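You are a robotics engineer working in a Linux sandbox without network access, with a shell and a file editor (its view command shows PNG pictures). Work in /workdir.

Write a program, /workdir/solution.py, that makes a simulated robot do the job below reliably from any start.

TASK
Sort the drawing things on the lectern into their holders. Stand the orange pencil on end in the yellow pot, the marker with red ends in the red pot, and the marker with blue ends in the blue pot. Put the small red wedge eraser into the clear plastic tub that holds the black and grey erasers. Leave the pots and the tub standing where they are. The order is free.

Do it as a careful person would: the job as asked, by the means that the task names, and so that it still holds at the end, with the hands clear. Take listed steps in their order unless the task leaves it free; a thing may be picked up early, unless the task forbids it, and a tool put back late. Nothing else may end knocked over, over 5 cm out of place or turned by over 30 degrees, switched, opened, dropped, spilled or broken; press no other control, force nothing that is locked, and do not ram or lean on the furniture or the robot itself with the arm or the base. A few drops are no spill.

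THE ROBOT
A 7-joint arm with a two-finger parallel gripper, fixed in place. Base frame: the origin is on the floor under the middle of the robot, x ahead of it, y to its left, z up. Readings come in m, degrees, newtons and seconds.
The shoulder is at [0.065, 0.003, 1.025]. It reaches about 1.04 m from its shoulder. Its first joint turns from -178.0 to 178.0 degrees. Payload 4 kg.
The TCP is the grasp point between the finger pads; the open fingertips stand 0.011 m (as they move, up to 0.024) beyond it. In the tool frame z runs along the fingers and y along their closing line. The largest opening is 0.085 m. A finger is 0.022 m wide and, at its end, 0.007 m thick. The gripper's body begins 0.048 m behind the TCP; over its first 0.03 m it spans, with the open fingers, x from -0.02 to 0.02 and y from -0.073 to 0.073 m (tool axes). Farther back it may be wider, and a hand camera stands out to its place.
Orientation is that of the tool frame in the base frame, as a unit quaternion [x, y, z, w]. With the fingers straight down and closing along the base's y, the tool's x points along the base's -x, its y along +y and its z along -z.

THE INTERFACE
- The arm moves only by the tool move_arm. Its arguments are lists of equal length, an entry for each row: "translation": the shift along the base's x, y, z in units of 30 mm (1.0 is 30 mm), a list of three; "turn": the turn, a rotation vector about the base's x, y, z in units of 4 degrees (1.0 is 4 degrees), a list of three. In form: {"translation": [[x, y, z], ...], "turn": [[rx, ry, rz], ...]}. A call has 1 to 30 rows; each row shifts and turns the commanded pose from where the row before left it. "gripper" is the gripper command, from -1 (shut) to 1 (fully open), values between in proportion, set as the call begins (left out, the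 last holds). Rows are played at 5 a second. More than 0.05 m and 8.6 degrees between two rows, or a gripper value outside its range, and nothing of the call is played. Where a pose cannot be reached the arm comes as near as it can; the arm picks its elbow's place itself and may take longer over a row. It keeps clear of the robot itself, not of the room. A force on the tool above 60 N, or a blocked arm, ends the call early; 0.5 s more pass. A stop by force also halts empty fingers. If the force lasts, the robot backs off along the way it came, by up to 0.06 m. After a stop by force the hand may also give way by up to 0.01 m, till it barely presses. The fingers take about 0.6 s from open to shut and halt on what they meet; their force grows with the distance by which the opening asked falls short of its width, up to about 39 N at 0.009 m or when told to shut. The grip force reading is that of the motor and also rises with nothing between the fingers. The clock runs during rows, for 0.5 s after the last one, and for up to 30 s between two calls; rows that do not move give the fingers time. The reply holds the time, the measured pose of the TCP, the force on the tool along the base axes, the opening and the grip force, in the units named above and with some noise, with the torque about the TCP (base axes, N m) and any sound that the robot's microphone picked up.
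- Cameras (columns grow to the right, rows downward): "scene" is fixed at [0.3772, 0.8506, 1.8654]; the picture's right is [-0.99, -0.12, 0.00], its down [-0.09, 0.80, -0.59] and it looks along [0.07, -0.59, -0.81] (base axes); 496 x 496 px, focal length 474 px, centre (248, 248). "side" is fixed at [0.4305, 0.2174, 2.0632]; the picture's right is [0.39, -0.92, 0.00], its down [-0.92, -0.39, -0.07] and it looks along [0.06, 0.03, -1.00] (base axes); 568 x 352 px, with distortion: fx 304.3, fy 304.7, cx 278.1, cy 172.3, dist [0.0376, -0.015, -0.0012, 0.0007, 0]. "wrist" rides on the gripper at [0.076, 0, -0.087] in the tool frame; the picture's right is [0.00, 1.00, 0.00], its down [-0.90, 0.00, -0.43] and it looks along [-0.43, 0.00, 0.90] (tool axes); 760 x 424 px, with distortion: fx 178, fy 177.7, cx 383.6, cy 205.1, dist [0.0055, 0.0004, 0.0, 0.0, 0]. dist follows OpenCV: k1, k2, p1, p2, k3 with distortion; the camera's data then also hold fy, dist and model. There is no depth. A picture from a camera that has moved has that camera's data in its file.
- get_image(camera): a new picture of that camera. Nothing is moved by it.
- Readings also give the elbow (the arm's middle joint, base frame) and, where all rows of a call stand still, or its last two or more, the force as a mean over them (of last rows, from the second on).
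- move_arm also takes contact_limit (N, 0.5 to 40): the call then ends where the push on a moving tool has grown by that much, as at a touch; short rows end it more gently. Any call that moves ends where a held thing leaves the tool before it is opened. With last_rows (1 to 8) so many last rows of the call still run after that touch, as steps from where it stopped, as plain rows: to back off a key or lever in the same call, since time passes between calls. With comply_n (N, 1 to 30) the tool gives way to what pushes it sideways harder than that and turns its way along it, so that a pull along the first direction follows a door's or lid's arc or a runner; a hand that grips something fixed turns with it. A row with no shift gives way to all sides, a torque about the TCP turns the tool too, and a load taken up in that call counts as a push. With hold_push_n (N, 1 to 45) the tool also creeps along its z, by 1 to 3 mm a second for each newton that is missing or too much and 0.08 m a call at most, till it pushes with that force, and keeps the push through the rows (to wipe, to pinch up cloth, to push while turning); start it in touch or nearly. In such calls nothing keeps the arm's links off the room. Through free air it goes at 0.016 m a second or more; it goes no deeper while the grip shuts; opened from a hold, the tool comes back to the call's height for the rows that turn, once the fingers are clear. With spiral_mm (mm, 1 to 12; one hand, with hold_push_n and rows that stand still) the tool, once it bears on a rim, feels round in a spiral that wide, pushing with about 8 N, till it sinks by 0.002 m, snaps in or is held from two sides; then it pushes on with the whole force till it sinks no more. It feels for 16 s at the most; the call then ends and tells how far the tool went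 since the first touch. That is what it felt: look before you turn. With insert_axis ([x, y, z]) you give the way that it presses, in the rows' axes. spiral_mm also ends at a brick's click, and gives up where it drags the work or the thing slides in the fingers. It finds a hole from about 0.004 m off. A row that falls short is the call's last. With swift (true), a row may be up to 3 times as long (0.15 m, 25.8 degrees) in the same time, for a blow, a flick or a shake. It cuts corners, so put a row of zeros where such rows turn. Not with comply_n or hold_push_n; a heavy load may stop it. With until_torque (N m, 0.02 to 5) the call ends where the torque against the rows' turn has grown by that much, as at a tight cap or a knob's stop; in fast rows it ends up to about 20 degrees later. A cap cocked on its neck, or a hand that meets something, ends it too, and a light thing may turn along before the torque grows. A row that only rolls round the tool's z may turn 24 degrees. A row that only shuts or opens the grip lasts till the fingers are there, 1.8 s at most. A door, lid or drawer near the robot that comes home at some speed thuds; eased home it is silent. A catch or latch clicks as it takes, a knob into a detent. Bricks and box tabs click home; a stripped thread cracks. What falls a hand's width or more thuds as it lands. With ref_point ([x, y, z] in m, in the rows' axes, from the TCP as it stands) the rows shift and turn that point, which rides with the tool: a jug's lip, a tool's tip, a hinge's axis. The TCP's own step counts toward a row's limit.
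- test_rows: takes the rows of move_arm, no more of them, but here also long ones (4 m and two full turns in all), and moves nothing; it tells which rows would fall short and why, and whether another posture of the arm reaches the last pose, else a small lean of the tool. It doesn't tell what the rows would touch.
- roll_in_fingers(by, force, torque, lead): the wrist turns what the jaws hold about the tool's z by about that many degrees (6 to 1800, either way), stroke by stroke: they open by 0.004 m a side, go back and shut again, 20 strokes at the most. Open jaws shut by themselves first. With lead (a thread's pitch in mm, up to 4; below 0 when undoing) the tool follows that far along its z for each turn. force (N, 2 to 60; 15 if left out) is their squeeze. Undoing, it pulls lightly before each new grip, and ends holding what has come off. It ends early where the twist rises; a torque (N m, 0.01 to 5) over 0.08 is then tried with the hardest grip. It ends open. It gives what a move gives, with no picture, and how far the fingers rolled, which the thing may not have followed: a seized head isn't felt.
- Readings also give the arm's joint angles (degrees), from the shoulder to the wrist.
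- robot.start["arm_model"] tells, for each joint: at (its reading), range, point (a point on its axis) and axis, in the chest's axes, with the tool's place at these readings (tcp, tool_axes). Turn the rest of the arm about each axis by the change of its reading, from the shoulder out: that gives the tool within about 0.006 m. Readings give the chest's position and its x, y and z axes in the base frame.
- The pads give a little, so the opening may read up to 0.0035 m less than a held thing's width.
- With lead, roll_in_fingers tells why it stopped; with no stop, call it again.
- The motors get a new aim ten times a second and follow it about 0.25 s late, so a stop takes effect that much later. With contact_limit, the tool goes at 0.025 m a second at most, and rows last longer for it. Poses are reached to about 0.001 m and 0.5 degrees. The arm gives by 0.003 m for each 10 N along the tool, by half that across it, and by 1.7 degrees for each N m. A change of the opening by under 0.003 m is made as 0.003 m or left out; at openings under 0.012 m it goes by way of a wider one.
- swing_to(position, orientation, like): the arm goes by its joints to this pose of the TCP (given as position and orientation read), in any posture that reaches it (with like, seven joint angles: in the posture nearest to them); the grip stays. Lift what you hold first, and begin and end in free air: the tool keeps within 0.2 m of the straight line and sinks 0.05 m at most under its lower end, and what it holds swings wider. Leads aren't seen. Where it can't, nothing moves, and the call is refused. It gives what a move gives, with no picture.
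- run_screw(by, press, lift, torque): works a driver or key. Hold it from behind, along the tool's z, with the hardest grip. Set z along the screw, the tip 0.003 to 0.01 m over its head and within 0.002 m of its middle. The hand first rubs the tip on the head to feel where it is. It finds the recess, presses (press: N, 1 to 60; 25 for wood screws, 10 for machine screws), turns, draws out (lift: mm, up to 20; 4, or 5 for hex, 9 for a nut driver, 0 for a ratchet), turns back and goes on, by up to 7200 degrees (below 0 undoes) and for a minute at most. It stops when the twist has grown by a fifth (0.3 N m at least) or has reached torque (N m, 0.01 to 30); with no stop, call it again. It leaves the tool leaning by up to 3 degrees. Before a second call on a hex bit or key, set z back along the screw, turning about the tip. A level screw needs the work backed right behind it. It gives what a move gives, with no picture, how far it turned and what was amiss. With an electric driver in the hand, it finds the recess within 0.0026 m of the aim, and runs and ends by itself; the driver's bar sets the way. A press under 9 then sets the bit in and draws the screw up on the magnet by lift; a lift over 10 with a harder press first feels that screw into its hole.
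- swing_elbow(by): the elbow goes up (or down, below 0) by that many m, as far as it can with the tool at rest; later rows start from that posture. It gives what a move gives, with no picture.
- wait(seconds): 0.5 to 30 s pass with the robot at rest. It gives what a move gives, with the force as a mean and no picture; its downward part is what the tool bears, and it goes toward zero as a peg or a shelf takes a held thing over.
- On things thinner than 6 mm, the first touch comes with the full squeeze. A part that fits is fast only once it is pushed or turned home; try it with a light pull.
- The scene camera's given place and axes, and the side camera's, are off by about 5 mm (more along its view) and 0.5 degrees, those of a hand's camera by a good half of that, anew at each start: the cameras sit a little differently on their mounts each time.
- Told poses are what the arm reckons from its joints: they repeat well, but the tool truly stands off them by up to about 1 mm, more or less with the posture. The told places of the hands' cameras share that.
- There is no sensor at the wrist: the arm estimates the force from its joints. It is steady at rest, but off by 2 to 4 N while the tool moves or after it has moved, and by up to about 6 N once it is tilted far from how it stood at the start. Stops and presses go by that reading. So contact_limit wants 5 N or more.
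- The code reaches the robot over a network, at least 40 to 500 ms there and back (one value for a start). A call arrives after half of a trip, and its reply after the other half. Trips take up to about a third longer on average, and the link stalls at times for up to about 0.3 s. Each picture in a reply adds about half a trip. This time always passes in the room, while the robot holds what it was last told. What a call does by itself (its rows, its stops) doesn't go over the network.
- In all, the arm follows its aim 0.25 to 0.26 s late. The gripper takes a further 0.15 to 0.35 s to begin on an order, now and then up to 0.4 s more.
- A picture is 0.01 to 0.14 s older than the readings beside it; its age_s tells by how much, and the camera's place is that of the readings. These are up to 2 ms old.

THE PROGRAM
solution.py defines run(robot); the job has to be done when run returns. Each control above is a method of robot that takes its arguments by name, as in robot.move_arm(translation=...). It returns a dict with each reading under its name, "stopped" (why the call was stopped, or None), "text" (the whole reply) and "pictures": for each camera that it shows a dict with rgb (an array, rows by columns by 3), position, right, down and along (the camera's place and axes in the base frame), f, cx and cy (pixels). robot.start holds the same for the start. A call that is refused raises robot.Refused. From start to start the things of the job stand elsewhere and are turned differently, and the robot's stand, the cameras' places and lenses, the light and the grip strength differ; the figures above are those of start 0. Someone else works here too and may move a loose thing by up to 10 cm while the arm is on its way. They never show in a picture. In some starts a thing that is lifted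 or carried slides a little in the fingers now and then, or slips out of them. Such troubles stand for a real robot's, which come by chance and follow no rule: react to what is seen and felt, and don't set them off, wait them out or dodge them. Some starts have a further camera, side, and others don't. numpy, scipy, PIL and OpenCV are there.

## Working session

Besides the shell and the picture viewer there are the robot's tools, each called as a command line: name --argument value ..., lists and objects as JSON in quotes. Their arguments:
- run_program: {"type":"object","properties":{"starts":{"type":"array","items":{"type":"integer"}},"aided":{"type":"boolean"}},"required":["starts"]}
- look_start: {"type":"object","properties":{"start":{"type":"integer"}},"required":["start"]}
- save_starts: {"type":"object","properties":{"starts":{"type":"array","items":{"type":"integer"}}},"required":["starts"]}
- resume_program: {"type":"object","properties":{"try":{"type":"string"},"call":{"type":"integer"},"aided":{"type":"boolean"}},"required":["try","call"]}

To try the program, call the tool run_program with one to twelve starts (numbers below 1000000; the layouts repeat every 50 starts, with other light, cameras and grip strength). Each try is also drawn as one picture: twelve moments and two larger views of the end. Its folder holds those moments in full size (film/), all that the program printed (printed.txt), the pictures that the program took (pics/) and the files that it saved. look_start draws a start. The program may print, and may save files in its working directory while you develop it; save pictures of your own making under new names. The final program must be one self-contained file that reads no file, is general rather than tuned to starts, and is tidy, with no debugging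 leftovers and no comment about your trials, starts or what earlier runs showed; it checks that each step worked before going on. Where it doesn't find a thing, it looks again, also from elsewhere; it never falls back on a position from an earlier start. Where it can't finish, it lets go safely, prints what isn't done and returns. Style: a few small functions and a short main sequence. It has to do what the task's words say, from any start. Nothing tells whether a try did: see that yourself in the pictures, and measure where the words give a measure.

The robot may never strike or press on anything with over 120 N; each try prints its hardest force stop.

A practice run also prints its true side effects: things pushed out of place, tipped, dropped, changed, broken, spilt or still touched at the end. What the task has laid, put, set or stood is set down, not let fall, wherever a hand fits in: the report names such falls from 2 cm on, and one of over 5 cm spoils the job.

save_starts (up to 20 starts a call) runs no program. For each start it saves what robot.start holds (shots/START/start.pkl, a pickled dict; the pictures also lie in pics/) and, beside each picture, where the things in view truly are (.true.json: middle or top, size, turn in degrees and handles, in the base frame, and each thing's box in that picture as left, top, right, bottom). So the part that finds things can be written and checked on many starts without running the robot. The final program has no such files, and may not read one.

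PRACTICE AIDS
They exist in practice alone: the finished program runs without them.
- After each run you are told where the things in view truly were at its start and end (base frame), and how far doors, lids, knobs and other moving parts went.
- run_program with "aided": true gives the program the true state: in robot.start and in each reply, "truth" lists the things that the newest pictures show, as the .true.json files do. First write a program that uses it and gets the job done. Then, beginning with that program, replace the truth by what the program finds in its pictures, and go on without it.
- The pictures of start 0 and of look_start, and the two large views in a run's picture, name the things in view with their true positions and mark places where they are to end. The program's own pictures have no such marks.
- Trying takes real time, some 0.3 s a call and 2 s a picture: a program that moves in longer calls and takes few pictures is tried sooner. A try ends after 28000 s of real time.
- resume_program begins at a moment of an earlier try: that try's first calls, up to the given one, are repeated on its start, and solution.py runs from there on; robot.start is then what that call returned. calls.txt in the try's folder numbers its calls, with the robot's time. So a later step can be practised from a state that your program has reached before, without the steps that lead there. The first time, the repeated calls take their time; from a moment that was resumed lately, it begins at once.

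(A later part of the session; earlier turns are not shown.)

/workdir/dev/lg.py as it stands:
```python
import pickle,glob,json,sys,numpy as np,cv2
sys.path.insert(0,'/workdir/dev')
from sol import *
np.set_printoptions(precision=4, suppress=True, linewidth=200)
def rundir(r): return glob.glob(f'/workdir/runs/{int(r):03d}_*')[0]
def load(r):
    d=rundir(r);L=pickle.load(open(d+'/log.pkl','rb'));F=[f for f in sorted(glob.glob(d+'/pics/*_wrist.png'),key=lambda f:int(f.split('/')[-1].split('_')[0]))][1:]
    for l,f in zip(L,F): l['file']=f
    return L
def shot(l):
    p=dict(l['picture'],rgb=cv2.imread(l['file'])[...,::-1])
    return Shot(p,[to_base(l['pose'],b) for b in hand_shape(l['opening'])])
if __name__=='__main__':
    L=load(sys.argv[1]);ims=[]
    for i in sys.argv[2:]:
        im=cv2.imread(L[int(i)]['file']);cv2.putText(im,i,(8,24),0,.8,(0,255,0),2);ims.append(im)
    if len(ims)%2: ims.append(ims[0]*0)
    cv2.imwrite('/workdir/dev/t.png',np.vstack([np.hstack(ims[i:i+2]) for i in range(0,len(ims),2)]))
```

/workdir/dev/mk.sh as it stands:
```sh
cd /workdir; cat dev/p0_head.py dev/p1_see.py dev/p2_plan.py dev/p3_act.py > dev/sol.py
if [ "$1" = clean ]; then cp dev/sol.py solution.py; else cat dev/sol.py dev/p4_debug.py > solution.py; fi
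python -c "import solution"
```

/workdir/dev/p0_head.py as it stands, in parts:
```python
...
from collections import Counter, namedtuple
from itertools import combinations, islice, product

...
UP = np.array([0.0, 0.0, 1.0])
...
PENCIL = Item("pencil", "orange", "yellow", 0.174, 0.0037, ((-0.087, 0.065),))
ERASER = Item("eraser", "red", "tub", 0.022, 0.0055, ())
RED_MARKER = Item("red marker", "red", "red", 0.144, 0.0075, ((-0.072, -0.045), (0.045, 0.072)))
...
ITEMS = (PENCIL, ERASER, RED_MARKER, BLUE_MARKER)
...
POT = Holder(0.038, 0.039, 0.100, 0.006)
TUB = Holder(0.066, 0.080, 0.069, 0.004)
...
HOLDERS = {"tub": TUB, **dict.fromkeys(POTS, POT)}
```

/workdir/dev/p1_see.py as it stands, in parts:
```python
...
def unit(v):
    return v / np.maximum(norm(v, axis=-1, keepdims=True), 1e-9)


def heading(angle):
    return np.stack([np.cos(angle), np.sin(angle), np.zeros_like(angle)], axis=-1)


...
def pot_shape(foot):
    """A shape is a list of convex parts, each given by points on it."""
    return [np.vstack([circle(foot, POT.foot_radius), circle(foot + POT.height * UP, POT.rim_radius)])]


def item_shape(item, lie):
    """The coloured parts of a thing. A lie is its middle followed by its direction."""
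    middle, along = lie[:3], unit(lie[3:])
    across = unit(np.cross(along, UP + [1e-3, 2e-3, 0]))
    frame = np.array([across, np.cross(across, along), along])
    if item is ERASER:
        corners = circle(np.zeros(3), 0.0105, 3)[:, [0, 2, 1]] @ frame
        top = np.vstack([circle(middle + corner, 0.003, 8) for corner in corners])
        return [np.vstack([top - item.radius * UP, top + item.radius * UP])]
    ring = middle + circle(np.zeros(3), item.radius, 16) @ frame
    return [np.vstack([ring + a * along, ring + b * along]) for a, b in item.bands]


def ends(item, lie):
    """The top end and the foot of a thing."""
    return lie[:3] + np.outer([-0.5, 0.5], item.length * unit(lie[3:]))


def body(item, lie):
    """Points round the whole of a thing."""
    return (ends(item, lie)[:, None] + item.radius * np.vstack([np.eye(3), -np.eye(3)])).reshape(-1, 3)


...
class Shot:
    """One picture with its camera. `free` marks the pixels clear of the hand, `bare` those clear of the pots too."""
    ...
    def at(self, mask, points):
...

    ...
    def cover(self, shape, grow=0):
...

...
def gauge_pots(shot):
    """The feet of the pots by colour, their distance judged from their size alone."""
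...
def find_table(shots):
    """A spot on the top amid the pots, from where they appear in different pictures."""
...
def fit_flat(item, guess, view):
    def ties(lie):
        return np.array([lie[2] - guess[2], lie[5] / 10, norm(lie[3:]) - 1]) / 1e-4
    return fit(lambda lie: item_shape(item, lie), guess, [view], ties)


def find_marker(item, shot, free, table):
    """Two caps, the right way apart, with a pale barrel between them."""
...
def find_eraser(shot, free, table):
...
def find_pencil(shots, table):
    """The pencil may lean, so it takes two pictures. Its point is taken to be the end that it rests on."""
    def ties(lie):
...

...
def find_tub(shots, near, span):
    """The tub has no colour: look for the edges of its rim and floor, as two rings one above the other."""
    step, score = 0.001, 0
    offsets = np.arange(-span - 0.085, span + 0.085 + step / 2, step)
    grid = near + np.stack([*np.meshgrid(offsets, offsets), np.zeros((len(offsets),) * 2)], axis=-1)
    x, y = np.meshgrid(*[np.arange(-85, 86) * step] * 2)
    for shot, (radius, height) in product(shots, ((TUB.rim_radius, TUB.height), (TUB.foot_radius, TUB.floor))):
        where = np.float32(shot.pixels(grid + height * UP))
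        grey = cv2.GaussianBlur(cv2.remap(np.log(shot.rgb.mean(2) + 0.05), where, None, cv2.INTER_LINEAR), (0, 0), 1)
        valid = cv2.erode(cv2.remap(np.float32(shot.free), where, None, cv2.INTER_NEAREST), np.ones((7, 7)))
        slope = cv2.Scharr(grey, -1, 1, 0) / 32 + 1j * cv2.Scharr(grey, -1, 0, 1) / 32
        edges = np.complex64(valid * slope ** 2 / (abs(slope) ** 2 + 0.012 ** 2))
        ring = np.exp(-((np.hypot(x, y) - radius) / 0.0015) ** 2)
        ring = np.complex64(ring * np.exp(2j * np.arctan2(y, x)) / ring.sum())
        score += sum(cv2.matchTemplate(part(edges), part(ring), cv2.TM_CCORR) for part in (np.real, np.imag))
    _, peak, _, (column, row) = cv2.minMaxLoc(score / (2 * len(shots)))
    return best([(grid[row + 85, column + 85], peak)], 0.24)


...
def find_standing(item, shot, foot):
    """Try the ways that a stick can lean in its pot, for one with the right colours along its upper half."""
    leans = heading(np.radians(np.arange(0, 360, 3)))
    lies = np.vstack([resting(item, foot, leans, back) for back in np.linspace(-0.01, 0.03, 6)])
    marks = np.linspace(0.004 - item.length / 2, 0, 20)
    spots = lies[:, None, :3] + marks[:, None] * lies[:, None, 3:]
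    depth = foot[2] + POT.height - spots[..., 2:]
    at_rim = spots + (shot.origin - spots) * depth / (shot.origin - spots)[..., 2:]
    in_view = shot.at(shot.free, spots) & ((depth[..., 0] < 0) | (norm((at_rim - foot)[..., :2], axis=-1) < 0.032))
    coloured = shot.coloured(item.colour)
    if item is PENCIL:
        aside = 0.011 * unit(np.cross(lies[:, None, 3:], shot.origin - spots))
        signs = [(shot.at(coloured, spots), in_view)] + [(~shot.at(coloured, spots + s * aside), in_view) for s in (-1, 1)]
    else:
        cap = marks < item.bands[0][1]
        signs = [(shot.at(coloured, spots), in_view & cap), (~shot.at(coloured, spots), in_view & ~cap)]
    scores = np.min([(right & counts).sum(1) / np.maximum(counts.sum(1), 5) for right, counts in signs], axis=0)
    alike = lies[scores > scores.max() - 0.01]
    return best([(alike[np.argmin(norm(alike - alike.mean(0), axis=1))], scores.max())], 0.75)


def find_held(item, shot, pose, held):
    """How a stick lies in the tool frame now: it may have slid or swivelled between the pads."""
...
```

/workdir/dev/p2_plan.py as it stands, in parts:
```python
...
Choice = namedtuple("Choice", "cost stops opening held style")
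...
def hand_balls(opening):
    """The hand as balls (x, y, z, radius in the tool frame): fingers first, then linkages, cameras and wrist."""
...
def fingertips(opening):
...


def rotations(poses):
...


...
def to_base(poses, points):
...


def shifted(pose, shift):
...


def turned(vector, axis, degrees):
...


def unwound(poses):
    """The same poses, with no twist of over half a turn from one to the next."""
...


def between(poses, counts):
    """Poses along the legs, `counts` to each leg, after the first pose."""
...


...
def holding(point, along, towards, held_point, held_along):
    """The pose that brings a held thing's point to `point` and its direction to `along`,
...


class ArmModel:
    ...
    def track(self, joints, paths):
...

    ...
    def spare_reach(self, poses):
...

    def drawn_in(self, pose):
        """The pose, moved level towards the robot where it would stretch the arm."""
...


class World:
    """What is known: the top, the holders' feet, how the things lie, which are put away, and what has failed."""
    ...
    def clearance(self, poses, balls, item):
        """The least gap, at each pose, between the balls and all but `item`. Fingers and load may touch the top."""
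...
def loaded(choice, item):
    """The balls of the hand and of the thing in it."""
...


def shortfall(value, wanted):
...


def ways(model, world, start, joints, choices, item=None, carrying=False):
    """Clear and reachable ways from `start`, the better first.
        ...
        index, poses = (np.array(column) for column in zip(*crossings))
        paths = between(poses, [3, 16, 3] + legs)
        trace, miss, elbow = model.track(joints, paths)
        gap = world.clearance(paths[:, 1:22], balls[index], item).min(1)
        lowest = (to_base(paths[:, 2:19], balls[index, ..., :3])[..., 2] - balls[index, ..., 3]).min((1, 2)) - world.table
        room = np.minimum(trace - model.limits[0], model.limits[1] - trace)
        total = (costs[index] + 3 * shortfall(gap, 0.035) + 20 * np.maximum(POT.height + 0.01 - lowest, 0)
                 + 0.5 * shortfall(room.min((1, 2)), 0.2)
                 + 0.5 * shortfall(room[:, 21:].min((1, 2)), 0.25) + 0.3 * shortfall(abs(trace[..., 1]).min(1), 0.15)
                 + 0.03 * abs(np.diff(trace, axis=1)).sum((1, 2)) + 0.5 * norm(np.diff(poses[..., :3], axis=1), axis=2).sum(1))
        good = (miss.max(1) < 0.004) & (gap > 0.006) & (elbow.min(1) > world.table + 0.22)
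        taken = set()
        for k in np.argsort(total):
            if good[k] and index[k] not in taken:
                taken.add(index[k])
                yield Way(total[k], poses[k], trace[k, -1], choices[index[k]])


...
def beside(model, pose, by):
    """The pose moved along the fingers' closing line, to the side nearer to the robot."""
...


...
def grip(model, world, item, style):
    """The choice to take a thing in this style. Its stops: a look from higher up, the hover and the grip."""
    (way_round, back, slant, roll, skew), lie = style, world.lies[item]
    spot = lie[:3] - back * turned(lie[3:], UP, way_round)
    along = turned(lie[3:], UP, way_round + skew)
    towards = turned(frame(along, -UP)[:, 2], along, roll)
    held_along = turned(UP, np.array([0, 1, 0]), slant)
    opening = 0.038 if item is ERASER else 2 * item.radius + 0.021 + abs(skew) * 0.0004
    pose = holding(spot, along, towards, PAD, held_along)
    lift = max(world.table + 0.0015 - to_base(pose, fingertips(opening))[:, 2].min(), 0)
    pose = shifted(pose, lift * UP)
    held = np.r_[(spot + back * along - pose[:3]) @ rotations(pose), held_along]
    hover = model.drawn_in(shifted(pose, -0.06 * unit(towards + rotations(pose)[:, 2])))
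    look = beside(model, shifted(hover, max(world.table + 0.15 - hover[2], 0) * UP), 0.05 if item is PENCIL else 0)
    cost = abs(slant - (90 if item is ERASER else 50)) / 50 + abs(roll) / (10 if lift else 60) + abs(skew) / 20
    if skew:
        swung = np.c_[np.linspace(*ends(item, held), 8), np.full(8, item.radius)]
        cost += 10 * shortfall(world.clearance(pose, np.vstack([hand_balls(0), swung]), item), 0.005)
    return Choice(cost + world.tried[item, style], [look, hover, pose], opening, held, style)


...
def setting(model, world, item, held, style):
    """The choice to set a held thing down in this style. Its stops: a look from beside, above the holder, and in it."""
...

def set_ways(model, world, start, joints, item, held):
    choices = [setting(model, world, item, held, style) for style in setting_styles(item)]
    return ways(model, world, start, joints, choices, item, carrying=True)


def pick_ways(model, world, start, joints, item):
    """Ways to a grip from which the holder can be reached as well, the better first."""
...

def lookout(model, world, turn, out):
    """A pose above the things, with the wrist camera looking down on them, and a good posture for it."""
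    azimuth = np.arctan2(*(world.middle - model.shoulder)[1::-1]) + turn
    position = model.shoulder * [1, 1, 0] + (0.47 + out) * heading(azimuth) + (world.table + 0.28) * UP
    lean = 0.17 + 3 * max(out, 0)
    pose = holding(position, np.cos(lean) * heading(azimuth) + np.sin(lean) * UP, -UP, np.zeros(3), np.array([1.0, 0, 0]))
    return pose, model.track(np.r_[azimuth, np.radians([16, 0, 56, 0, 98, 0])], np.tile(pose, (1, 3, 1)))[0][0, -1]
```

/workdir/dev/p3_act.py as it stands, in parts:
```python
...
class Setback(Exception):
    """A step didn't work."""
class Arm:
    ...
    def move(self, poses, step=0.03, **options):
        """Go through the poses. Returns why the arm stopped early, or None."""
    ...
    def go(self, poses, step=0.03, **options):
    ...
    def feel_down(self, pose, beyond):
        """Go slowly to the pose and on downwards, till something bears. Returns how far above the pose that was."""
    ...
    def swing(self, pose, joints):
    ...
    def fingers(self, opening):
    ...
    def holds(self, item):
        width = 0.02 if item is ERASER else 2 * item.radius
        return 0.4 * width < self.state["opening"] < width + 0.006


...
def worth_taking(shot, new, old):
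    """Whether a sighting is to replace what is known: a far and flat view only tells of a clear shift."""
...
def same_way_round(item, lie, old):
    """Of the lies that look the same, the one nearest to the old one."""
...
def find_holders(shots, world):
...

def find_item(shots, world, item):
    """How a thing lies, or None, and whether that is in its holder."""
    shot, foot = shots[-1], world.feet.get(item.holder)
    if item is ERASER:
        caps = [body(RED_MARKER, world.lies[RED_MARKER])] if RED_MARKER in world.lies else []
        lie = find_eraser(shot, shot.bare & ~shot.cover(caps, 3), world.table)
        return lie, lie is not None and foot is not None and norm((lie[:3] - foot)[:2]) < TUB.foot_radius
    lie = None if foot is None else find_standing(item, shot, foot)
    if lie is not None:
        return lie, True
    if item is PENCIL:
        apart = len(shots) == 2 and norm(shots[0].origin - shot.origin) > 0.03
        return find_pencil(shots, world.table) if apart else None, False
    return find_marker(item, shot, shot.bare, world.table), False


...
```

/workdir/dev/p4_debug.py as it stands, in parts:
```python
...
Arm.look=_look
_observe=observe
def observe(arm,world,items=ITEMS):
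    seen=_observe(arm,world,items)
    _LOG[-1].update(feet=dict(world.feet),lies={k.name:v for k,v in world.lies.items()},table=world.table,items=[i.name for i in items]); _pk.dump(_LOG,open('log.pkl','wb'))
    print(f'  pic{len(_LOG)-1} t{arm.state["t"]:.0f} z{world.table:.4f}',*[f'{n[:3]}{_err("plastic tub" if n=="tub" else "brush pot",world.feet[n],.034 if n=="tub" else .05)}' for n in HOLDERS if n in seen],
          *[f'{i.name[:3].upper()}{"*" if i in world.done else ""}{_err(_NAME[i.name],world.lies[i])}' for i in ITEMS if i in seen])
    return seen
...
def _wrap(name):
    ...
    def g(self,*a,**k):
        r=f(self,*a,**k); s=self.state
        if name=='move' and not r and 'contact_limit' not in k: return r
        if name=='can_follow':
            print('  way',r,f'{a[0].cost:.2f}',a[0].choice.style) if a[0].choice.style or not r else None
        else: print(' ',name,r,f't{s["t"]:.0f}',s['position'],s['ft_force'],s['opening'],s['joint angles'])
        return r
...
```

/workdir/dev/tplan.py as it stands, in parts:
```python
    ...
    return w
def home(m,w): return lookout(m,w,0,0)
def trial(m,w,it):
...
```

View /workdir/dev/t.png

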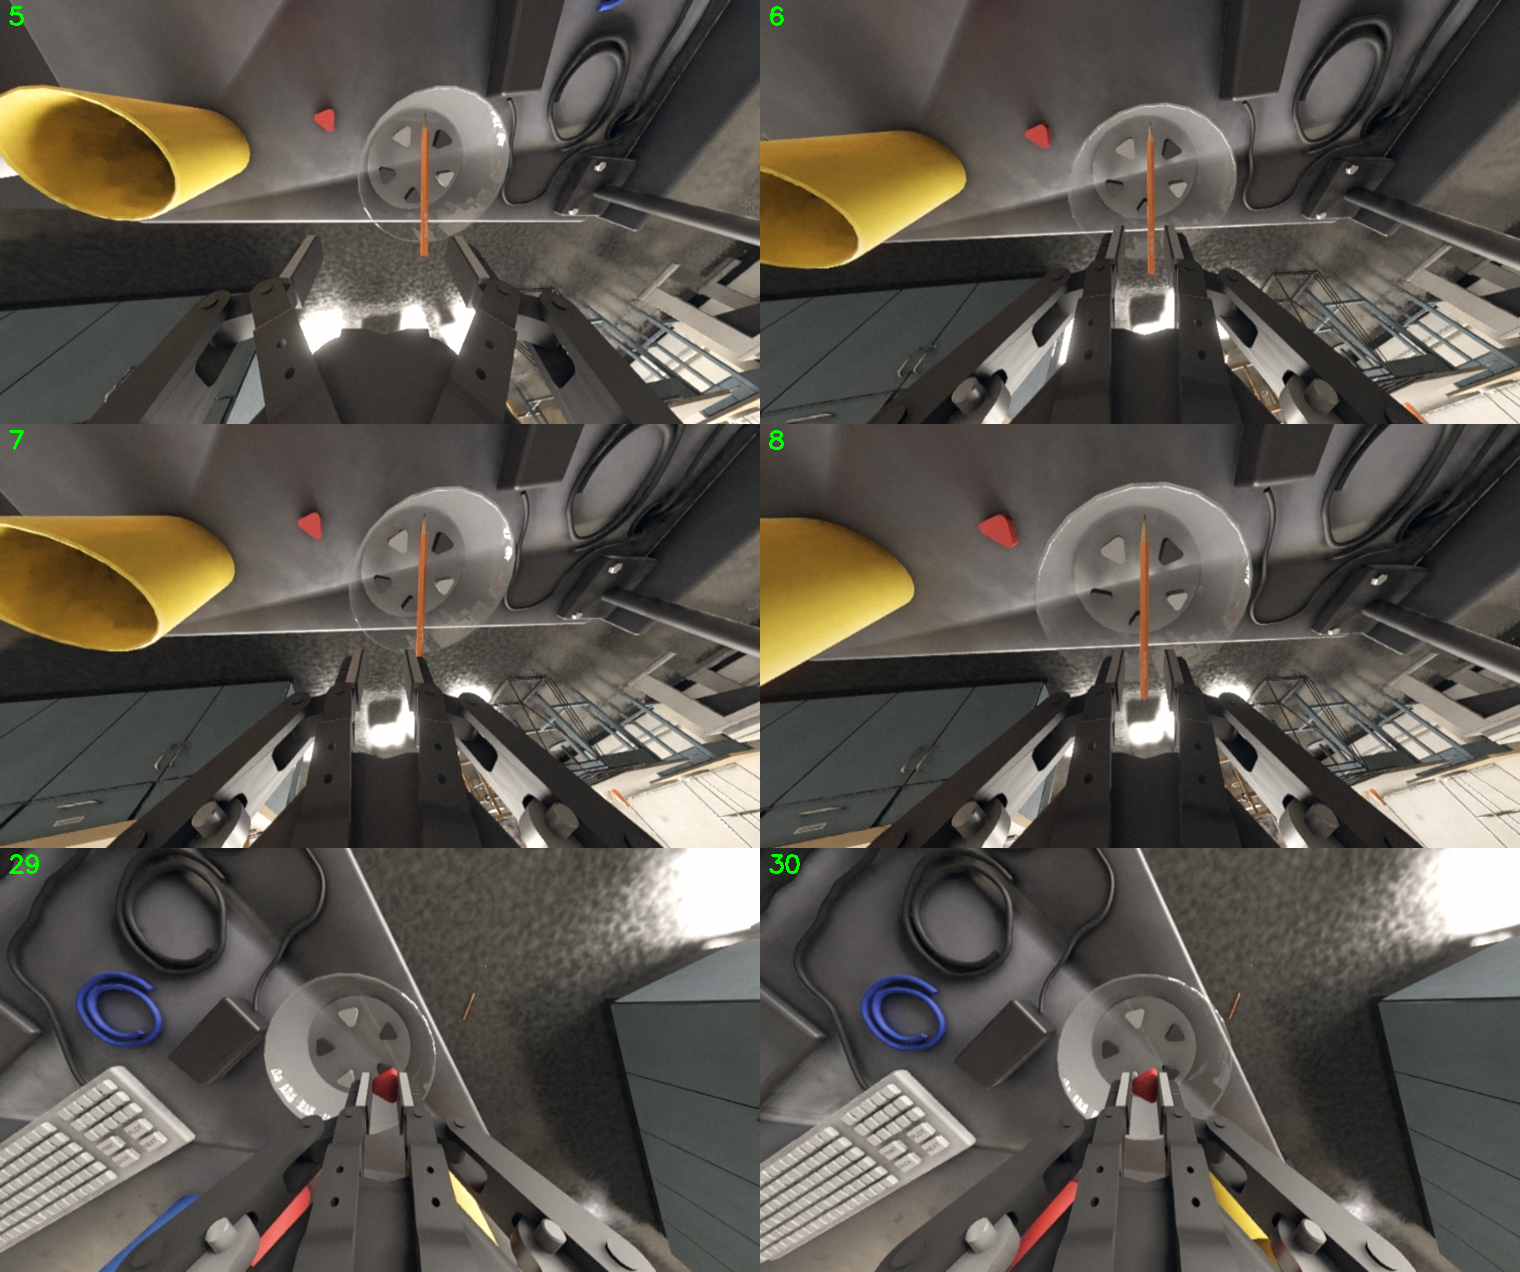

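View /workdir/dev/t2.png

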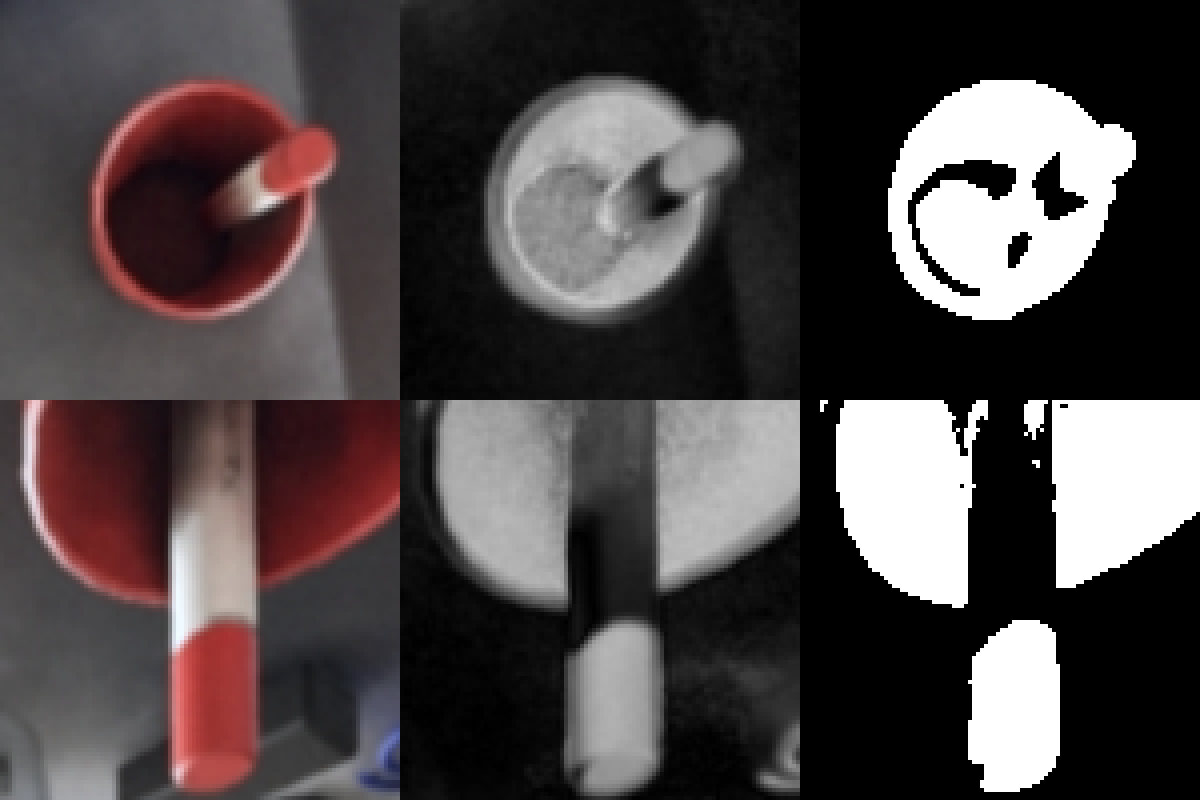

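```bash
cd /workdir && python - <<'E'
def sub(s,a,b):
    assert s.count(a)==1,(a,s.count(a)); return s.replace(a,b)
s=open('dev/p1_see.py').read()
s=sub(s,'''    def ties(lie):
        return [(norm(lie[3:]) - 1) / 1e-3, (ends(PENCIL, lie)[1, 2] - table - 0.005) / 0.004]
''','''    def ties(lie):
        parallax = norm(np.cross(*(unit(np.cross(lie[3:], shot.origin - lie[:3])) for shot in shots)))
        return [(norm(lie[3:]) - 1) / 1e-3, (ends(PENCIL, lie)[1, 2] - table - 0.005) / (0.0002 + 0.01 * parallax)]
''')
s=sub(s,'''        valid = cv2.erode(cv2.remap(np.float32(shot.free), where, None, cv2.INTER_NEAREST), np.ones((7, 7)))
''','''        valid = cv2.erode(cv2.remap(np.float32(shot.free), where, None, cv2.INTER_NEAREST), np.ones((7, 7)))
        valid *= unit(shot.origin - grid)[..., 2] > 0.6
''')
i=s.index('    depth = foot[2]');j=s.index('    scores = np.min')
s=s[:i]+'''    depth = foot[2] + POT.height - spots[..., 2]
    at_rim = spots + (shot.origin - spots) * (depth / (shot.origin - spots)[..., 2])[..., None]
    free, in_mouth = shot.at(shot.free, spots), norm((at_rim - foot)[..., :2], axis=-1) < POT.rim_radius - 0.007
    coloured, in_view = shot.coloured(item.colour), free & (in_mouth | (depth < 0))
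    if item is PENCIL:
        aside = 0.011 * unit(np.cross(lies[:, None, 3:], shot.origin - spots))
        signs = [(shot.at(coloured, spots), in_view & part) for part in (in_mouth, depth < 0)]
        signs += [(~shot.at(coloured, spots + side * aside), in_view) for side in (-1, 1)]
    else:
        barrel = marks - item.bands[0][1]
        signs = [(shot.at(coloured, spots), in_view & (barrel < 0)),
                 (shot.at(shot.saturation < 0.42, spots), free & in_mouth & (barrel > 0.008))]
'''+s[j:]
s+='''

def stands_there(shot, colour, foot, hidden):
    """Whether a pot's colour fills the part of the picture where it is expected."""
    expected = shot.cover(pot_shape(foot)) & shot.free & ~shot.cover(hidden, 4)
    return expected.sum() < 500 or shot.coloured(colour)[expected].mean() > 0.6
'''
open('dev/p1_see.py','w').write(s)

s=open('dev/p2_plan.py').read()
s=sub(s,"-0.06 * unit(towards + rotations(pose)[:, 2])))","-0.06 * unit(towards + (0.5 * held_along[2] - 1.3 * along[2]) * along)))")
i=s.index('    if item is ERASER:\n        above, down');j=s.index('def set_ways')
s=s[:i]+'''    if item is ERASER:
        above, down = (holding(spot + item.radius * UP, np.cos(lean) * towards + np.sin(lean) * UP, -UP, held[:3], held[3:])
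                       for spot, lean in zip(spots, leans))
        look, cost, opening = beside(model, shifted(above, 0.03 * UP), 0.02), 2 * abs(leans[1]), 0.029
    else:
        look, above, down = (holding(spot, -np.cos(lean) * UP - np.sin(lean) * towards, towards, ends(item, held)[1], held[3:])
                             for spot, lean in zip(spots[[0, 0, 1]], (np.arccos(held[5]) - 0.5, *leans)))
        look = beside(model, np.r_[foot[:2], look[2] + 0.01, look[3:]], 0.07)
        top = foot + 0.06 * np.sign(leans[1]) * towards
        waiting = [norm((lie[:3] - top)[:2]) for other, lie in world.lies.items() if other not in world.done | {item}]
        cost = 1.2 * max(0.12 - leans[0], 0) + 3 * max(norm(down[3:5]) - 1.1, 0) + 5 * shortfall(np.array(waiting), 0.16).sum()
        opening = 2 * item.radius + 0.014
    return Choice(cost + world.tried[item, style], [look, model.drawn_in(above), down], opening, held, style)


'''+s[j:]
s=s[:s.index('def lookout')]+'''def lookout(model, world, spot):
    """A pose from which the wrist camera looks down on a spot, and a good posture for it."""
    x, y = (spot - model.shoulder)[:2]
    azimuth, distance = np.arctan2(y, x), np.clip(np.hypot(x, y), 0.5, 0.8)
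    position = model.shoulder * [1, 1, 0] + (0.13 + 0.58 * distance) * heading(azimuth) + (world.table + 0.28) * UP
    along = np.cos(distance - 0.35) * heading(azimuth) + np.sin(distance - 0.35) * UP
    pose = holding(position, along, -UP, np.zeros(3), np.array([1.0, 0, 0]))
    return pose, model.track(np.r_[azimuth, np.radians([16, 0, 56, 0, 98, 0])], np.tile(pose, (1, 3, 1)))[0][0, -1]
'''
s=sub(s,"0.3 * shortfall(abs(trace[..., 1]).min(1), 0.15)","0.3 * shortfall(abs(trace[..., 1]).min(1), 0.15)\n                 + 2 * shortfall(trace[..., 5].min(1), 0.35)")
open('dev/p2_plan.py','w').write(s)

s=open('dev/p3_act.py').read()
i=s.index('def find_item')
s=s[:i]+'''def find_item(shots, world, item, seen):
    """How a thing lies, or None, and whether that is in its holder."""
    shot, foot = shots[-1], world.feet.get(item.holder)
    if item is ERASER:
        caps = [body(RED_MARKER, world.lies[RED_MARKER])] if RED_MARKER in world.lies else []
        lie = find_eraser(shot, shot.bare & ~shot.cover(caps, 3), world.table)
        return lie, lie is not None and foot is not None and norm((lie[:3] - foot)[:2]) < TUB.foot_radius
    lie = find_standing(item, shot, foot) if item.holder in seen else None
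    if lie is not None:
        return lie, True
    if item is PENCIL:
        apart = len(shots) == 2 and norm(shots[0].origin - shot.origin) > 0.03
        return find_pencil(shots, world.table) if apart else None, False
    return find_marker(item, shot, shot.bare, world.table), False


def update(shots, world, items):
    """Bring the holders and these things up to date from the newest picture. Returns what was seen well."""
    seen = find_holders(shots, world)
    for item in sorted(items, key=lambda item: item is ERASER):
        lie, put_away = find_item(shots, world, item, seen)
        if worth_taking(shots[-1], lie, world.lies.get(item)):
            world.lies[item] = lie if put_away else same_way_round(item, lie, world.lies.get(item))
            world.done = world.done | {item} if put_away else world.done - {item}
            seen.add(item)
    return seen


def observe(arm, world, items=ITEMS):
    arm.look()
    return update(arm.shots, world, items)


def set_out(arm, found):
    """Follow the first of these ways that the arm can manage, up to its first stop. Returns its choice."""
    way = next(filter(arm.can_follow, islice(found, 8)), None)
    if way is None:
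        raise Setback("there is no clear way")
    arm.go(way.poses[1:4])
    return way.choice


def go_to_lookout(arm, world, spot, item=None, held=None):
    pose, posture = lookout(arm.model, world, spot)
    choice = Choice(0, [pose], arm.state["opening"], held, None)
    try:
        set_out(arm, ways(arm.model, world, arm.pose, arm.joints, [choice], item, carrying=item is not None))
    except Setback:
        arm.move([arm.model.drawn_in(shifted(arm.pose, max(pose[2] - arm.pose[2], 0) * UP))], contact_limit=10)
    if abs(arm.joints - posture).max() > 0.5 or norm(arm.pose[:3] - pose[:3]) > 0.02:
        arm.swing(pose, posture)


def spots_round(world):
    turns = ((0.25, 1), (-0.25, 1), (0.6, 1.3), (-0.5, 1.2), (0.1, 1.4), (0.7, 0.8), (-0.7, 0.8))
    return [turned(world.middle * far, UP, np.degrees(turn)) for turn, far in turns]


def search(arm, world, wanted, item=None, held=None):
    """Look where things last were, then all round, till the wanted ones have been seen. Returns those that haven't."""
    known = {key: place[:3] for key, place in {**world.feet, **world.lies}.items() if key in wanted}
    spots = [(None, np.mean(list(known.values()), axis=0))] if len(known) > 1 else []
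    for key, spot in spots + list(known.items()) + [(None, spot) for spot in spots_round(world)]:
        if wanted and (key is None or key in wanted):
            with suppress(arm.robot.Refused):
                go_to_lookout(arm, world, spot, item, held)
            wanted = wanted - observe(arm, world, [] if item else ITEMS)
    return wanted


def survey(arm):
    """Find the top from the pots: roughly in the first pictures, then exactly from two lookouts."""
    shots = [arm.shot(p) if name == "wrist" else Shot(p) for name, p in arm.robot.start["pictures"].items()]
    feet = [foot for shot in shots for foot in gauge_pots(shot).values()]
    world, shots = World(np.median(feet, axis=0) if feet else arm.pose[:3] - 0.28 * UP), []
    arm.fingers(0.03)
    for spot in spots_round(world):
        with suppress(arm.robot.Refused):
            arm.swing(*lookout(arm.model, world, spot))
        shots.append(arm.look())
        middle = find_table(shots)
        if middle is not None:
            world = World(middle)
            for count in range(1, len(shots) + 1):
                update(shots[:count][-2:], world, ITEMS)
            return world
    return None


# ---------------------------------------------------------------- the job

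def still_good(arm, world, item, planned, choice, balls):
    """Whether a choice that was corrected after a look is near the planned one, clear and in reach."""
    rest = between(unwound([arm.pose, *choice.stops[1:]]), [3, 4])
    return (norm((choice.stops[2] - planned.stops[2])[:3]) < 0.03 and norm((choice.stops[2] - planned.stops[2])[3:5]) < 0.3
            and world.clearance(rest, balls, item).min() > 0 and arm.model.spare_reach(rest[-1]) > 0.002)


def hover_over(arm, world, item):
    """Bring the open hand just above a thing, looking again on the way. Returns the choice of grip."""
    for _ in range(4):
        choice = set_out(arm, pick_ways(arm.model, world, arm.pose, arm.joints, item))
        arm.fingers(choice.opening)
        for hovering in (False, True):
            if item not in observe(arm, world) or item in world.done:
                raise Setback("it isn't seen from close by")
            planned, choice = choice, grip(arm.model, world, item, choice.style)
            if not still_good(arm, world, item, planned, choice, hand_balls(choice.opening)):
                break
            arm.go([choice.stops[1]])
            if hovering:
                return choice
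    raise Setback("it keeps moving")


def take(arm, world, item):
    """Grip a thing and lift it. A grip on the top begins with a touch, which also tells the top's height."""
    choice = hover_over(arm, world, item)
    _, hover, pose = choice.stops
    on_top = to_base(pose, fingertips(choice.opening))[:, 2].min() < world.table + 0.003
    short = arm.feel_down(pose, 0.012 if on_top else 0)
    if short < (0.009 if on_top else 0.004):
        arm.move([shifted(arm.pose, 0.002 * on_top * UP)])
        arm.fingers(0)
    if arm.holds(item):
        world.table += short + 0.0015 if on_top and short > -0.011 else 0
        arm.move([hover], 0.01)
    if not arm.holds(item):
        world.tried[item, choice.style] += 1
        arm.fingers(choice.opening)
        arm.move([hover], 0.01)
        raise Setback("the grip didn't hold")
    del world.lies[item]
    return choice


def carry(arm, world, item, held):
    """Bring the held thing above its holder, after a look at both. Returns the choice of setting it down."""
    for _ in range(4):
        planned = set_out(arm, set_ways(arm.model, world, arm.pose, arm.joints, item, held))
        if not arm.holds(item):
            raise Setback("it slipped out")
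        seen = observe(arm, world, [])
        held = held if item is ERASER else find_held(item, arm.shots[-1], arm.pose, held)
        if item.holder not in seen and search(arm, world, {item.holder}, item, held):
            raise Setback("its holder isn't seen")
        choice = setting(arm.model, world, item, held, planned.style)
        if still_good(arm, world, item, planned, choice, loaded(choice, item)):
            arm.go([choice.stops[1]])
            return choice
    raise Setback("its holder keeps moving")


def set_down(arm, world, item, choice):
    """Lower the held thing till its holder's floor bears it, let go, draw back and look at it."""
    look, above, down = choice.stops
    inside = arm.feel_down(down, 0.025) < (0.016 if item is ERASER else 0.03)
    arm.move([shifted(arm.pose, 0.001 * UP)])
    if inside and item is ERASER:
        inside = "tub" not in observe(arm, world, []) or norm((arm.pose[:3] - world.feet["tub"])[:2]) < 0.04
    elif inside:
        inside = stands_there(arm.look(), item.holder, world.feet[item.holder], [to_base(arm.pose, body(item, choice.held))])
    if not inside:
        world.tried[item, choice.style] += 1
        arm.go([above], 0.015)
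        raise Setback("it didn't get to its holder's floor")
    arm.fingers(choice.opening)
    arm.go([above, look], 0.015)
    observe(arm, world, [item])


def put_back(arm, world, item, choice):
    """Lay a thing that is still held down where it was taken."""
    _, hover, pose = choice.stops
    set_out(arm, ways(arm.model, world, arm.pose, arm.joints, [choice._replace(stops=[hover])], item, carrying=True))
    arm.feel_down(pose, 0.005)
    arm.fingers(choice.opening)
    arm.go([hover], 0.01)


def put_away(arm, world, item):
    if search(arm, world, {item, item.holder}):
        raise Setback("it or its holder isn't found")
    if item in world.done:
        return
    choice = take(arm, world, item)
    for _ in range(3):
        try:
            return set_down(arm, world, item, carry(arm, world, item, choice.held))
        except (Setback, arm.robot.Refused) as why:
            print(f"{item.name}: {why}")
            if not arm.holds(item):
                return
    put_back(arm, world, item, choice)


def run(robot):
    arm = Arm(robot)
    world = survey(arm)
    if world is None:
        print("Nothing is done: the pots weren't found.")
        return
    for _ in range(2):
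        for item, _ in product(ITEMS, range(3)):
            try:
                if item not in world.done:
                    put_away(arm, world, item)
            except (Setback, robot.Refused) as why:
                print(f"{item.name}: {why}")
        unseen = search(arm, world, set(ITEMS))
        world.done -= unseen
        if world.done == set(ITEMS):
            print("All four things are in their holders.")
            return
    print("Not done:", ", ".join(item.name for item in ITEMS if item not in world.done))
'''
s=sub(s,"width = 0.02 if item is ERASER else 2 * item.radius\n        return 0.4 * width < self.state[\"opening\"] < width + 0.006","width = 0.02 if item is ERASER else 2 * item.radius\n        return 0.4 * width < self.state[\"opening\"] < width + 0.005")
open('dev/p3_act.py','w').write(s)
s=open('dev/p0_head.py').read()
s=sub(s,"from itertools","from contextlib import suppress\nfrom itertools")
open('dev/p0_head.py','w').write(s)
s=open('dev/p4_debug.py').read()
s=s.replace("_observe=observe\ndef observe(arm,world,items=ITEMS):\n    seen=_observe(arm,world,items)","_observe=update\ndef update(shots,world,items):\n    seen=_observe(shots,world,items)").replace(' t{arm.state["t"]:.0f} z',' z')
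s=s.replace("print(' ',name,r,f't","print(' ',name,r[:40] if isinstance(r,str) else r and round(r,4),f't")
s+='''_stands=stands_there
def stands_there(shot,colour,foot,hidden):
    e=shot.cover(pot_shape(foot))&shot.free&~shot.cover(hidden,4); print(f'  pic{len(_LOG)-1} stands',e.sum(),shot.coloured(colour)[e].mean()); return _stands(shot,colour,foot,hidden)
'''
open('dev/p4_debug.py','w').write(s)
s=open('dev/tplan.py').read()
s=s.replace("lookout(m,w,0,0)","lookout(m,w,w.middle)")
open('dev/tplan.py','w').write(s)
E
sh dev/mk.sh; cat > dev/replay.py <<'E'
from lg import *
NAME={'pencil':'drawing pencil','eraser':'wedge eraser','red marker':'sketch marker','blue marker':'sketch marker'}
def err(T,name,x,dz=0):
    c=[np.array(t['centre'])-x[:3]-[0,0,dz] for t in T or [] if t['name']==name]
    return np.round(min(c,key=norm)*1000).astype(int) if c else np.round(x[:3],3)
if __name__=='__main__':
  L=load(sys.argv[1]);a,b=map(int,sys.argv[2:4]);w=None;shots=[]
  for i,l in enumerate(L[:b]):
    if i<a-1: continue
    shots=shots[-1:]+[shot(l)]
    if 'feet' not in l: continue
    if w is None: w=World(np.r_[l['feet']['red'][:2],l['table']]);w.feet=dict(l['feet'])
    w.table=l['table'];seen=update(shots,w,[it for it in ITEMS if it.name in l['items']]);T=l['truth']
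    print(i,*[f'{n[:3]}{err(T,"plastic tub" if n=="tub" else "brush pot",w.feet[n],.034 if n=="tub" else .05)}' for n in HOLDERS if n in seen],*[f'{it.name[:3].upper()}{"*" if it in w.done else ""}{err(T,NAME[it.name],w.lies[it])}' for it in ITEMS if it in seen])
E
cd dev; export OMP_NUM_THREADS=1; python replay.py 5 0 60; cd ..;  python dev/tplan.py 0 > dev/o0 2>&1 & python dev/tplan.py 1 > dev/o1 2>&1; wait; cat dev/o0 dev/o1 | sort -n
```

```text
2 tub[ 6  1 -2] red[ 2  3 -2] blu[ 2  6 -2] PEN[ 8 -2 -4] ERA[ 5  1 -2] RED[ 4  3 -2] BLU[ 3  9 -2]
3 red[ 2  5 -2] blu[ 4  5 -2] BLU[ 3  8 -2]
4 tub[ 6  2 -2] yel[ 4  3 -2] red[ 3  4 -2] blu[ 2  7 -2] PEN[ 5  1 -1] ERA[ 5  0 -2]
5 tub[ 2  2 -2] yel[-1  1 -2] PEN[ 10 -14 -16] ERA[ 0  1 -2]
6 tub[ 1  1 -2] yel[-1  2 -2] PEN[0 4 1] ERA[ 0  0 -2]
7 tub[ 1  2 -2] yel[-1  2 -2] PEN[0 3 1] ERA[ 0  0 -2]
8 tub[ 0  1 -2] PEN[-1  3  1] ERA[-1  0 -2]
9
10
11
12 tub[ 6  1 -2] yel[ 3  4 -2] red[ 2  3 -2] blu[ 2  6 -2] ERA[ 5  2 -2] RED[ 3  3 -2] BLU[ 3  9 -2]
13 red[ 3  4 -2] blu[ 4  5 -2] BLU[ 3  8 -2]
14 tub[ 5  1 -2] red[ 3  4 -2] blu[ 2  7 -2] ERA[ 5  0 -2]
15 tub[ 5  0 -2] blu[ 2  5 -2] BLU[ 2  7 -2]
16 red[ 3  4 -2] blu[ 4  4 -2] BLU[ 4  5 -2]
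17 tub[ 9  4 -2] yel[ 3  2 -2] red[ 4  6 -2] ERA[ 7  1 -2] RED[ 4  5 -2]
18 red[ 2  5 -2] blu[ 5  7 -2] RED[ 1  4 -2]
19 tub[ 6  1 -2] yel[ 3  4 -2] red[ 2  3 -2] blu[ 2  6 -2] ERA[ 5  2 -2] RED[ 3  3 -2] BLU[ 3  9 -2]
20 red[ 2  4 -2] blu[ 3  5 -2] BLU[ 3  7 -2]
21 tub[ 5  1 -2] red[ 3  4 -2] blu[ 2  7 -2] ERA[ 5  0 -2]
22 tub[ 5  0 -2] blu[ 2  4 -2] BLU[ 2  7 -2]
23 red[ 3  5 -2] blu[ 4  4 -2] BLU[ 3  6 -2]
24 tub[ 9  3 -2] yel[ 4  2 -2] red[ 5  6 -2] ERA[ 7  1 -2] RED[ 4  5 -2]
25 red[ 2  5 -2] blu[ 5  7 -2] RED[ 2  4 -2]
26 tub[ 6  1 -2] yel[ 3  4 -2] red[ 2  3 -2] blu[ 2  5 -2] ERA[ 5  1 -2] RED[ 2  3 -2] BLU[ 3  9 -2]
27 tub[ 5  0 -2] ERA[ 4 -2 -2]
28 tub[ 4  0 -2] ERA[ 4 -2 -2]
29 tub[ 2 -1  2]
30 tub[2 0 2]
31 tub[ 4 -1  2] ERA*[ 5 -2  5]
32 tub[3 3 2] yel[4 6 2] red[2 3 2] blu[1 4 2] ERA*[1 9 5] RED[4 4 1] BLU[3 7 1]
33 tub[7 2 2] yel[0 4 2] red[2 3 2] RED[2 4 1]
34 yel[1 4 2] RED[2 3 1]
35 yel[-4  6  1] red[-5  2  1]
36 yel[-3  5  1]
37 yel[-4  6  1]
38 tub[4 3 1] yel[3 6 1] red[2 3 1] blu[1 4 1] ERA*[1 8 5] BLU[2 7 1]
39 blu[-2  4  1] BLU[-1  4  1]
40 BLU[-1  5  1]
41
42
43
44 tub[3 3 1] yel[3 6 1] red[2 3 1] blu[1 4 1] ERA*[1 8 5] BLU[3 7 1]
45 blu[-3  5  1] BLU[-1  5  1]
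46 BLU[0 4 1]
47
48
49
50 tub[4 2 1] yel[3 6 1] red[2 3 1] blu[1 4 1] ERA*[1 8 4] BLU[3 7 0]
51 red[1 6 1] blu[1 5 1] RED*[10 -1  7] BLU[2 6 0]
52 tub[4 2 1] yel[7 4 1] red[4 2 1] blu[3 3 1] ERA*[4 4 4] RED*[ 8 -7  5]
53 tub[3 2 1] blu[2 4 1] ERA*[3 8 4] BLU[3 6 0]
54 blu[1 5 1] BLU[2 6 0]
55 tub[8 3 1] yel[3 1 1] red[4 3 1] ERA*[4 2 4]
56 red[0 6 1] blu[2 7 1] RED*[2 0 3]
57 tub[4 3 1] yel[3 6 1] red[2 3 1] blu[2 4 1] ERA*[1 8 4] BLU[3 7 0]
58 red[1 6 1] blu[2 5 1] RED*[7 1 5] BLU[3 7 0]
59 tub[4 2 1] yel[6 5 1] red[4 3 1] blu[3 4 1] ERA*[3 5 4] RED*[ 5 -6  3]
 0|pen c1.3+2.3 b 75 r  9 k 0 g18 t68 g11 1s|era c0.5+0.4 b 80 r  0 k60 g26 t10 g22 1s|red c0.8+0.8 b 60 r -0 k 0 g34 t53 g20 1s|blu c2.5+1.2 b 70 r  7 k 0 g12 t63 g14 1s
 1|pen c1.2+1.4 b 65 r  0 k 0 g16 t58 g18 1s|era c0.3+0.4 b 90 r  0 k 0 g35 t 0 g23 1s|red c0.7+0.7 b 60 r  0 k 0 g34 t53 g20 1s|blu c0.4+1.1 b 50 r -0 k 0 g30 t43 g20 1s
 2|pen c1.3+2.1 b 75 r  9 k 0 g18 t68 g11 1s|era c0.5+0.5 b 80 r  0 k 0 g29 t10 g22 1s|red c0.7+0.8 b 50 r -0 k 0 g30 t43 g20 1s|blu c3.4+1.1 b 40 r -7 k15 g14 t33 g20 1s
 3|pen c1.3+2.2 b 75 r  9 k 0 g18 t68 g11 1s|era c0.5+0.7 b 80 r  0 k 0 g33 t10 g22 1s|red c0.6+0.9 b 50 r -0 k 0 g30 t43 g20 1s|blu c0.5+0.7 b 60 r  0 k 0 g34 t53 g20 1s
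 4|pen c1.2+1.5 b 65 r  0 k 0 g16 t58 g18 1s|era c0.7+0.5 b 80 r  0 k60 g18 t10 g22 1s|red c0.9+0.8 b 70 r  0 k 0 g36 t63 g20 1s|blu c0.4+0.6 b 50 r -0 k 0 g30 t43 g20 1s
 5|pen c1.3+1.4 b 65 r  0 k 0 g16 t58 g18 1s|era c0.2+0.4 b 90 r  0 k60 g32 t 0 g23 1s|red c1.0+0.8 b 70 r  0 k 0 g24 t63 g20 1s|blu c4.1+1.2 b 70 r  7 k 0 g 7 t63 g14 1s
 6|pen c1.2+1.2 b 65 r  0 k 0 g16 t58 g18 1s|era c0.7+0.5 b 90 r  0 k60 g21 t 0 g23 1s|red c0.5+0.8 b 50 r -0 k 0 g30 t43 g20 1s|blu c0.4+1.2 b 50 r -0 k 0 g30 t43 g20 1s
 7|pen c1.3+1.2 b 65 r  0 k 0 g16 t58 g18 1s|era c0.2+0.4 b 90 r  0 k 0 g27 t 0 g23 1s|red c0.6+0.9 b 50 r  0 k 0 g30 t43 g20 1s|blu c0.3+1.2 b 50 r  0 k 0 g30 t43 g20 1s
 8|pen c1.2+1.5 b 65 r  0 k 0 g16 t58 g18 1s|era c0.5+0.4 b105 r  0 k60 g30 t15 g20 1s|red c0.8+0.9 b 60 r  0 k 0 g34 t53 g20 1s|blu c1.9+1.7 b 50 r -0 k30 g22 t43 g20 1s
 9|pen c1.3+2.2 b 75 r  9 k 0 g18 t68 g11 1s|era c0.6+0.6 b105 r  0 k60 g22 t15 g20 1s|red c0.3+0.5 b 50 r -0 k 0 g30 t43 g20 1s|blu c1.7+0.6 b 40 r -0 k15 g25 t33 g20 1s
10|pen c1.2+1.2 b 65 r  0 k 0 g16 t58 g18 1s|era c0.3+0.3 b 90 r  0 k60 g21 t 0 g23 1s|red c0.7+0.5 b 70 r  0 k 0 g31 t63 g20 1s|blu c0.4+1.3 b 50 r  0 k 0 g30 t43 g20 1s
11|pen c1.3+2.3 b 75 r  9 k 0 g18 t68 g11 1s|era c2.1+1.7 b 90 r  0 k 0 g13 t 0 g23 1s|red c0.3+0.5 b 50 r  0 k 0 g30 t43 g20 1s|blu c0.4+1.4 b 50 r -0 k 0 g30 t43 g20 1s
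12|pen c1.4+2.3 b 75 r  9 k 0 g18 t68 g11 1s|era c0.2+1.1 b 90 r  0 k60 g35 t 0 g23 1s|red c0.6+0.8 b 50 r  0 k 0 g30 t43 g20 1s|blu c0.3+1.1 b 50 r  0 k 0 g30 t43 g20 1s
13|pen c1.5+2.4 b 55 r  0 k 0 g16 t62 g14 1s|era c2.0+0.6 b 80 r -0 k60 g10 t10 g22 1s|red c1.2+0.9 b 70 r  0 k 0 g36 t63 g20 1s|blu c0.3+1.3 b 50 r -0 k 0 g30 t43 g20 1s
14|pen c1.2+1.3 b 65 r  0 k 0 g16 t58 g18 1s|era c2.1+0.8 b 70 r  0 k20 g16 t20 g18 1s|red c0.7+0.9 b 60 r -0 k 0 g34 t53 g20 1s|blu c1.6+1.1 b 50 r -0 k15 g30 t43 g20 1s
15|pen c1.3+2.3 b 75 r  9 k 0 g18 t68 g11 1s|era c0.3+1.1 b 90 r  0 k60 g35 t 0 g23 1s|red c0.7+0.9 b 60 r  0 k 0 g34 t53 g20 1s|blu c1.2+1.7 b 85 r -0 k 0 g20 t78 g20 1s
16|pen c1.3+1.5 b 65 r  0 k 0 g16 t58 g18 1s|era c0.8+0.4 b 90 r  0 k60 g16 t 0 g23 1s|red c1.1+0.7 b 70 r  0 k 0 g36 t63 g20 1s|blu c0.5+1.5 b 60 r  0 k 0 g34 t53 g20 1s
17|pen c1.2+1.5 b 65 r  0 k 0 g16 t58 g18 1s|era c0.6+0.4 b105 r -0 k 0 g25 t15 g20 1s|red c0.9+0.8 b 70 r -0 k 0 g25 t63 g20 1s|blu c0.9+0.6 b 50 r  0 k 0 g30 t43 g20 1s
18|pen c1.2+1.4 b 65 r  0 k 0 g16 t58 g18 1s|era c0.2+0.6 b 90 r  0 k60 g35 t 0 g23 1s|red c0.7+0.6 b 70 r -0 k 0 g36 t63 g20 1s|blu FAIL 1.4s                              
19|pen c1.3+1.4 b 65 r  0 k 0 g16 t58 g18 1s|era c0.8+0.6 b 70 r -0 k60 g24 t20 g18 1s|red c0.5+1.0 b 60 r  0 k 0 g34 t53 g20 1s|blu c1.9+0.6 b 50 r  0 k30 g21 t43 g20 1s
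20|pen c1.2+1.4 b 65 r  0 k 0 g16 t58 g18 1s|era c0.4+0.4 b 80 r  0 k 0 g28 t10 g22 1s|red c0.6+0.7 b 60 r  0 k 0 g34 t53 g20 1s|blu c0.4+0.7 b 50 r -0 k 0 g30 t43 g20 1s
21|pen c1.2+1.3 b 65 r  0 k 0 g16 t58 g18 1s|era c0.3+0.6 b 90 r  0 k 0 g35 t 0 g23 1s|red c0.8+0.8 b 60 r  0 k 0 g34 t53 g20 1s|blu c0.4+1.5 b 50 r -0 k 0 g30 t43 g20 1s
22|pen c1.0+2.4 b 55 r  0 k 0 g16 t62 g14 1s|era c0.5+0.4 b 80 r  0 k 0 g23 t10 g22 1s|red c0.7+0.5 b 70 r  0 k 0 g36 t63 g20 1s|blu c0.5+1.3 b 60 r  0 k 0 g34 t53 g20 1s
23|pen c1.2+1.5 b 65 r  0 k 0 g16 t58 g18 1s|era c0.2+0.4 b 90 r  0 k60 g28 t 0 g23 1s|red c0.6+0.8 b 50 r -0 k 0 g29 t43 g20 1s|blu c0.3+1.3 b 50 r  0 k 0 g30 t43 g20 1s
24|pen c1.5+2.4 b 55 r  0 k 0 g16 t62 g14 1s|era c0.7+0.5 b 80 r -0 k60 g20 t10 g22 1s|red c2.3+2.9 b 85 r -0 k 0 g10 t78 g 8 1s|blu c1.9+1.8 b 40 r -0 k15 g25 t33 g14 1s
25|pen c2.6+1.0 b 75 r  9 k 0 g15 t68 g18 1s|era c0.4+1.0 b 80 r  0 k60 g37 t10 g22 1s|red c0.3+0.5 b 50 r  0 k 0 g30 t43 g20 1s|blu c0.4+1.3 b 50 r -0 k 0 g29 t43 g20 1s
26|pen c1.3+2.3 b 75 r  9 k 0 g18 t68 g11 1s|era c0.2+1.2 b 90 r  0 k 0 g35 t 0 g23 1s|red c0.7+0.9 b 60 r  0 k 0 g34 t53 g20 1s|blu c0.4+1.4 b 50 r  0 k 0 g30 t43 g20 1s
27|pen c1.3+1.5 b 65 r  0 k 0 g16 t58 g18 1s|era c0.2+0.4 b 90 r  0 k60 g35 t 0 g23 1s|red c1.0+1.4 b 85 r -0 k 0 g22 t78 g20 1s|blu c0.3+0.6 b 50 r -0 k 0 g30 t43 g20 1s
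28|pen c1.3+1.6 b 65 r  0 k 0 g16 t58 g18 1s|era c0.4+0.3 b 90 r  0 k60 g21 t 0 g23 1s|red c0.3+0.5 b 50 r  0 k 0 g30 t43 g20 1s|blu c0.4+0.6 b 50 r  0 k 0 g30 t43 g20 1s
29|pen c1.3+1.5 b 65 r  0 k 0 g16 t58 g18 1s|era c0.2+0.4 b 90 r  0 k 0 g35 t 0 g23 1s|red c0.3+0.5 b 50 r  0 k 0 g30 t43 g20 1s|blu c0.4+0.6 b 50 r -0 k 0 g30 t43 g20 1s
```

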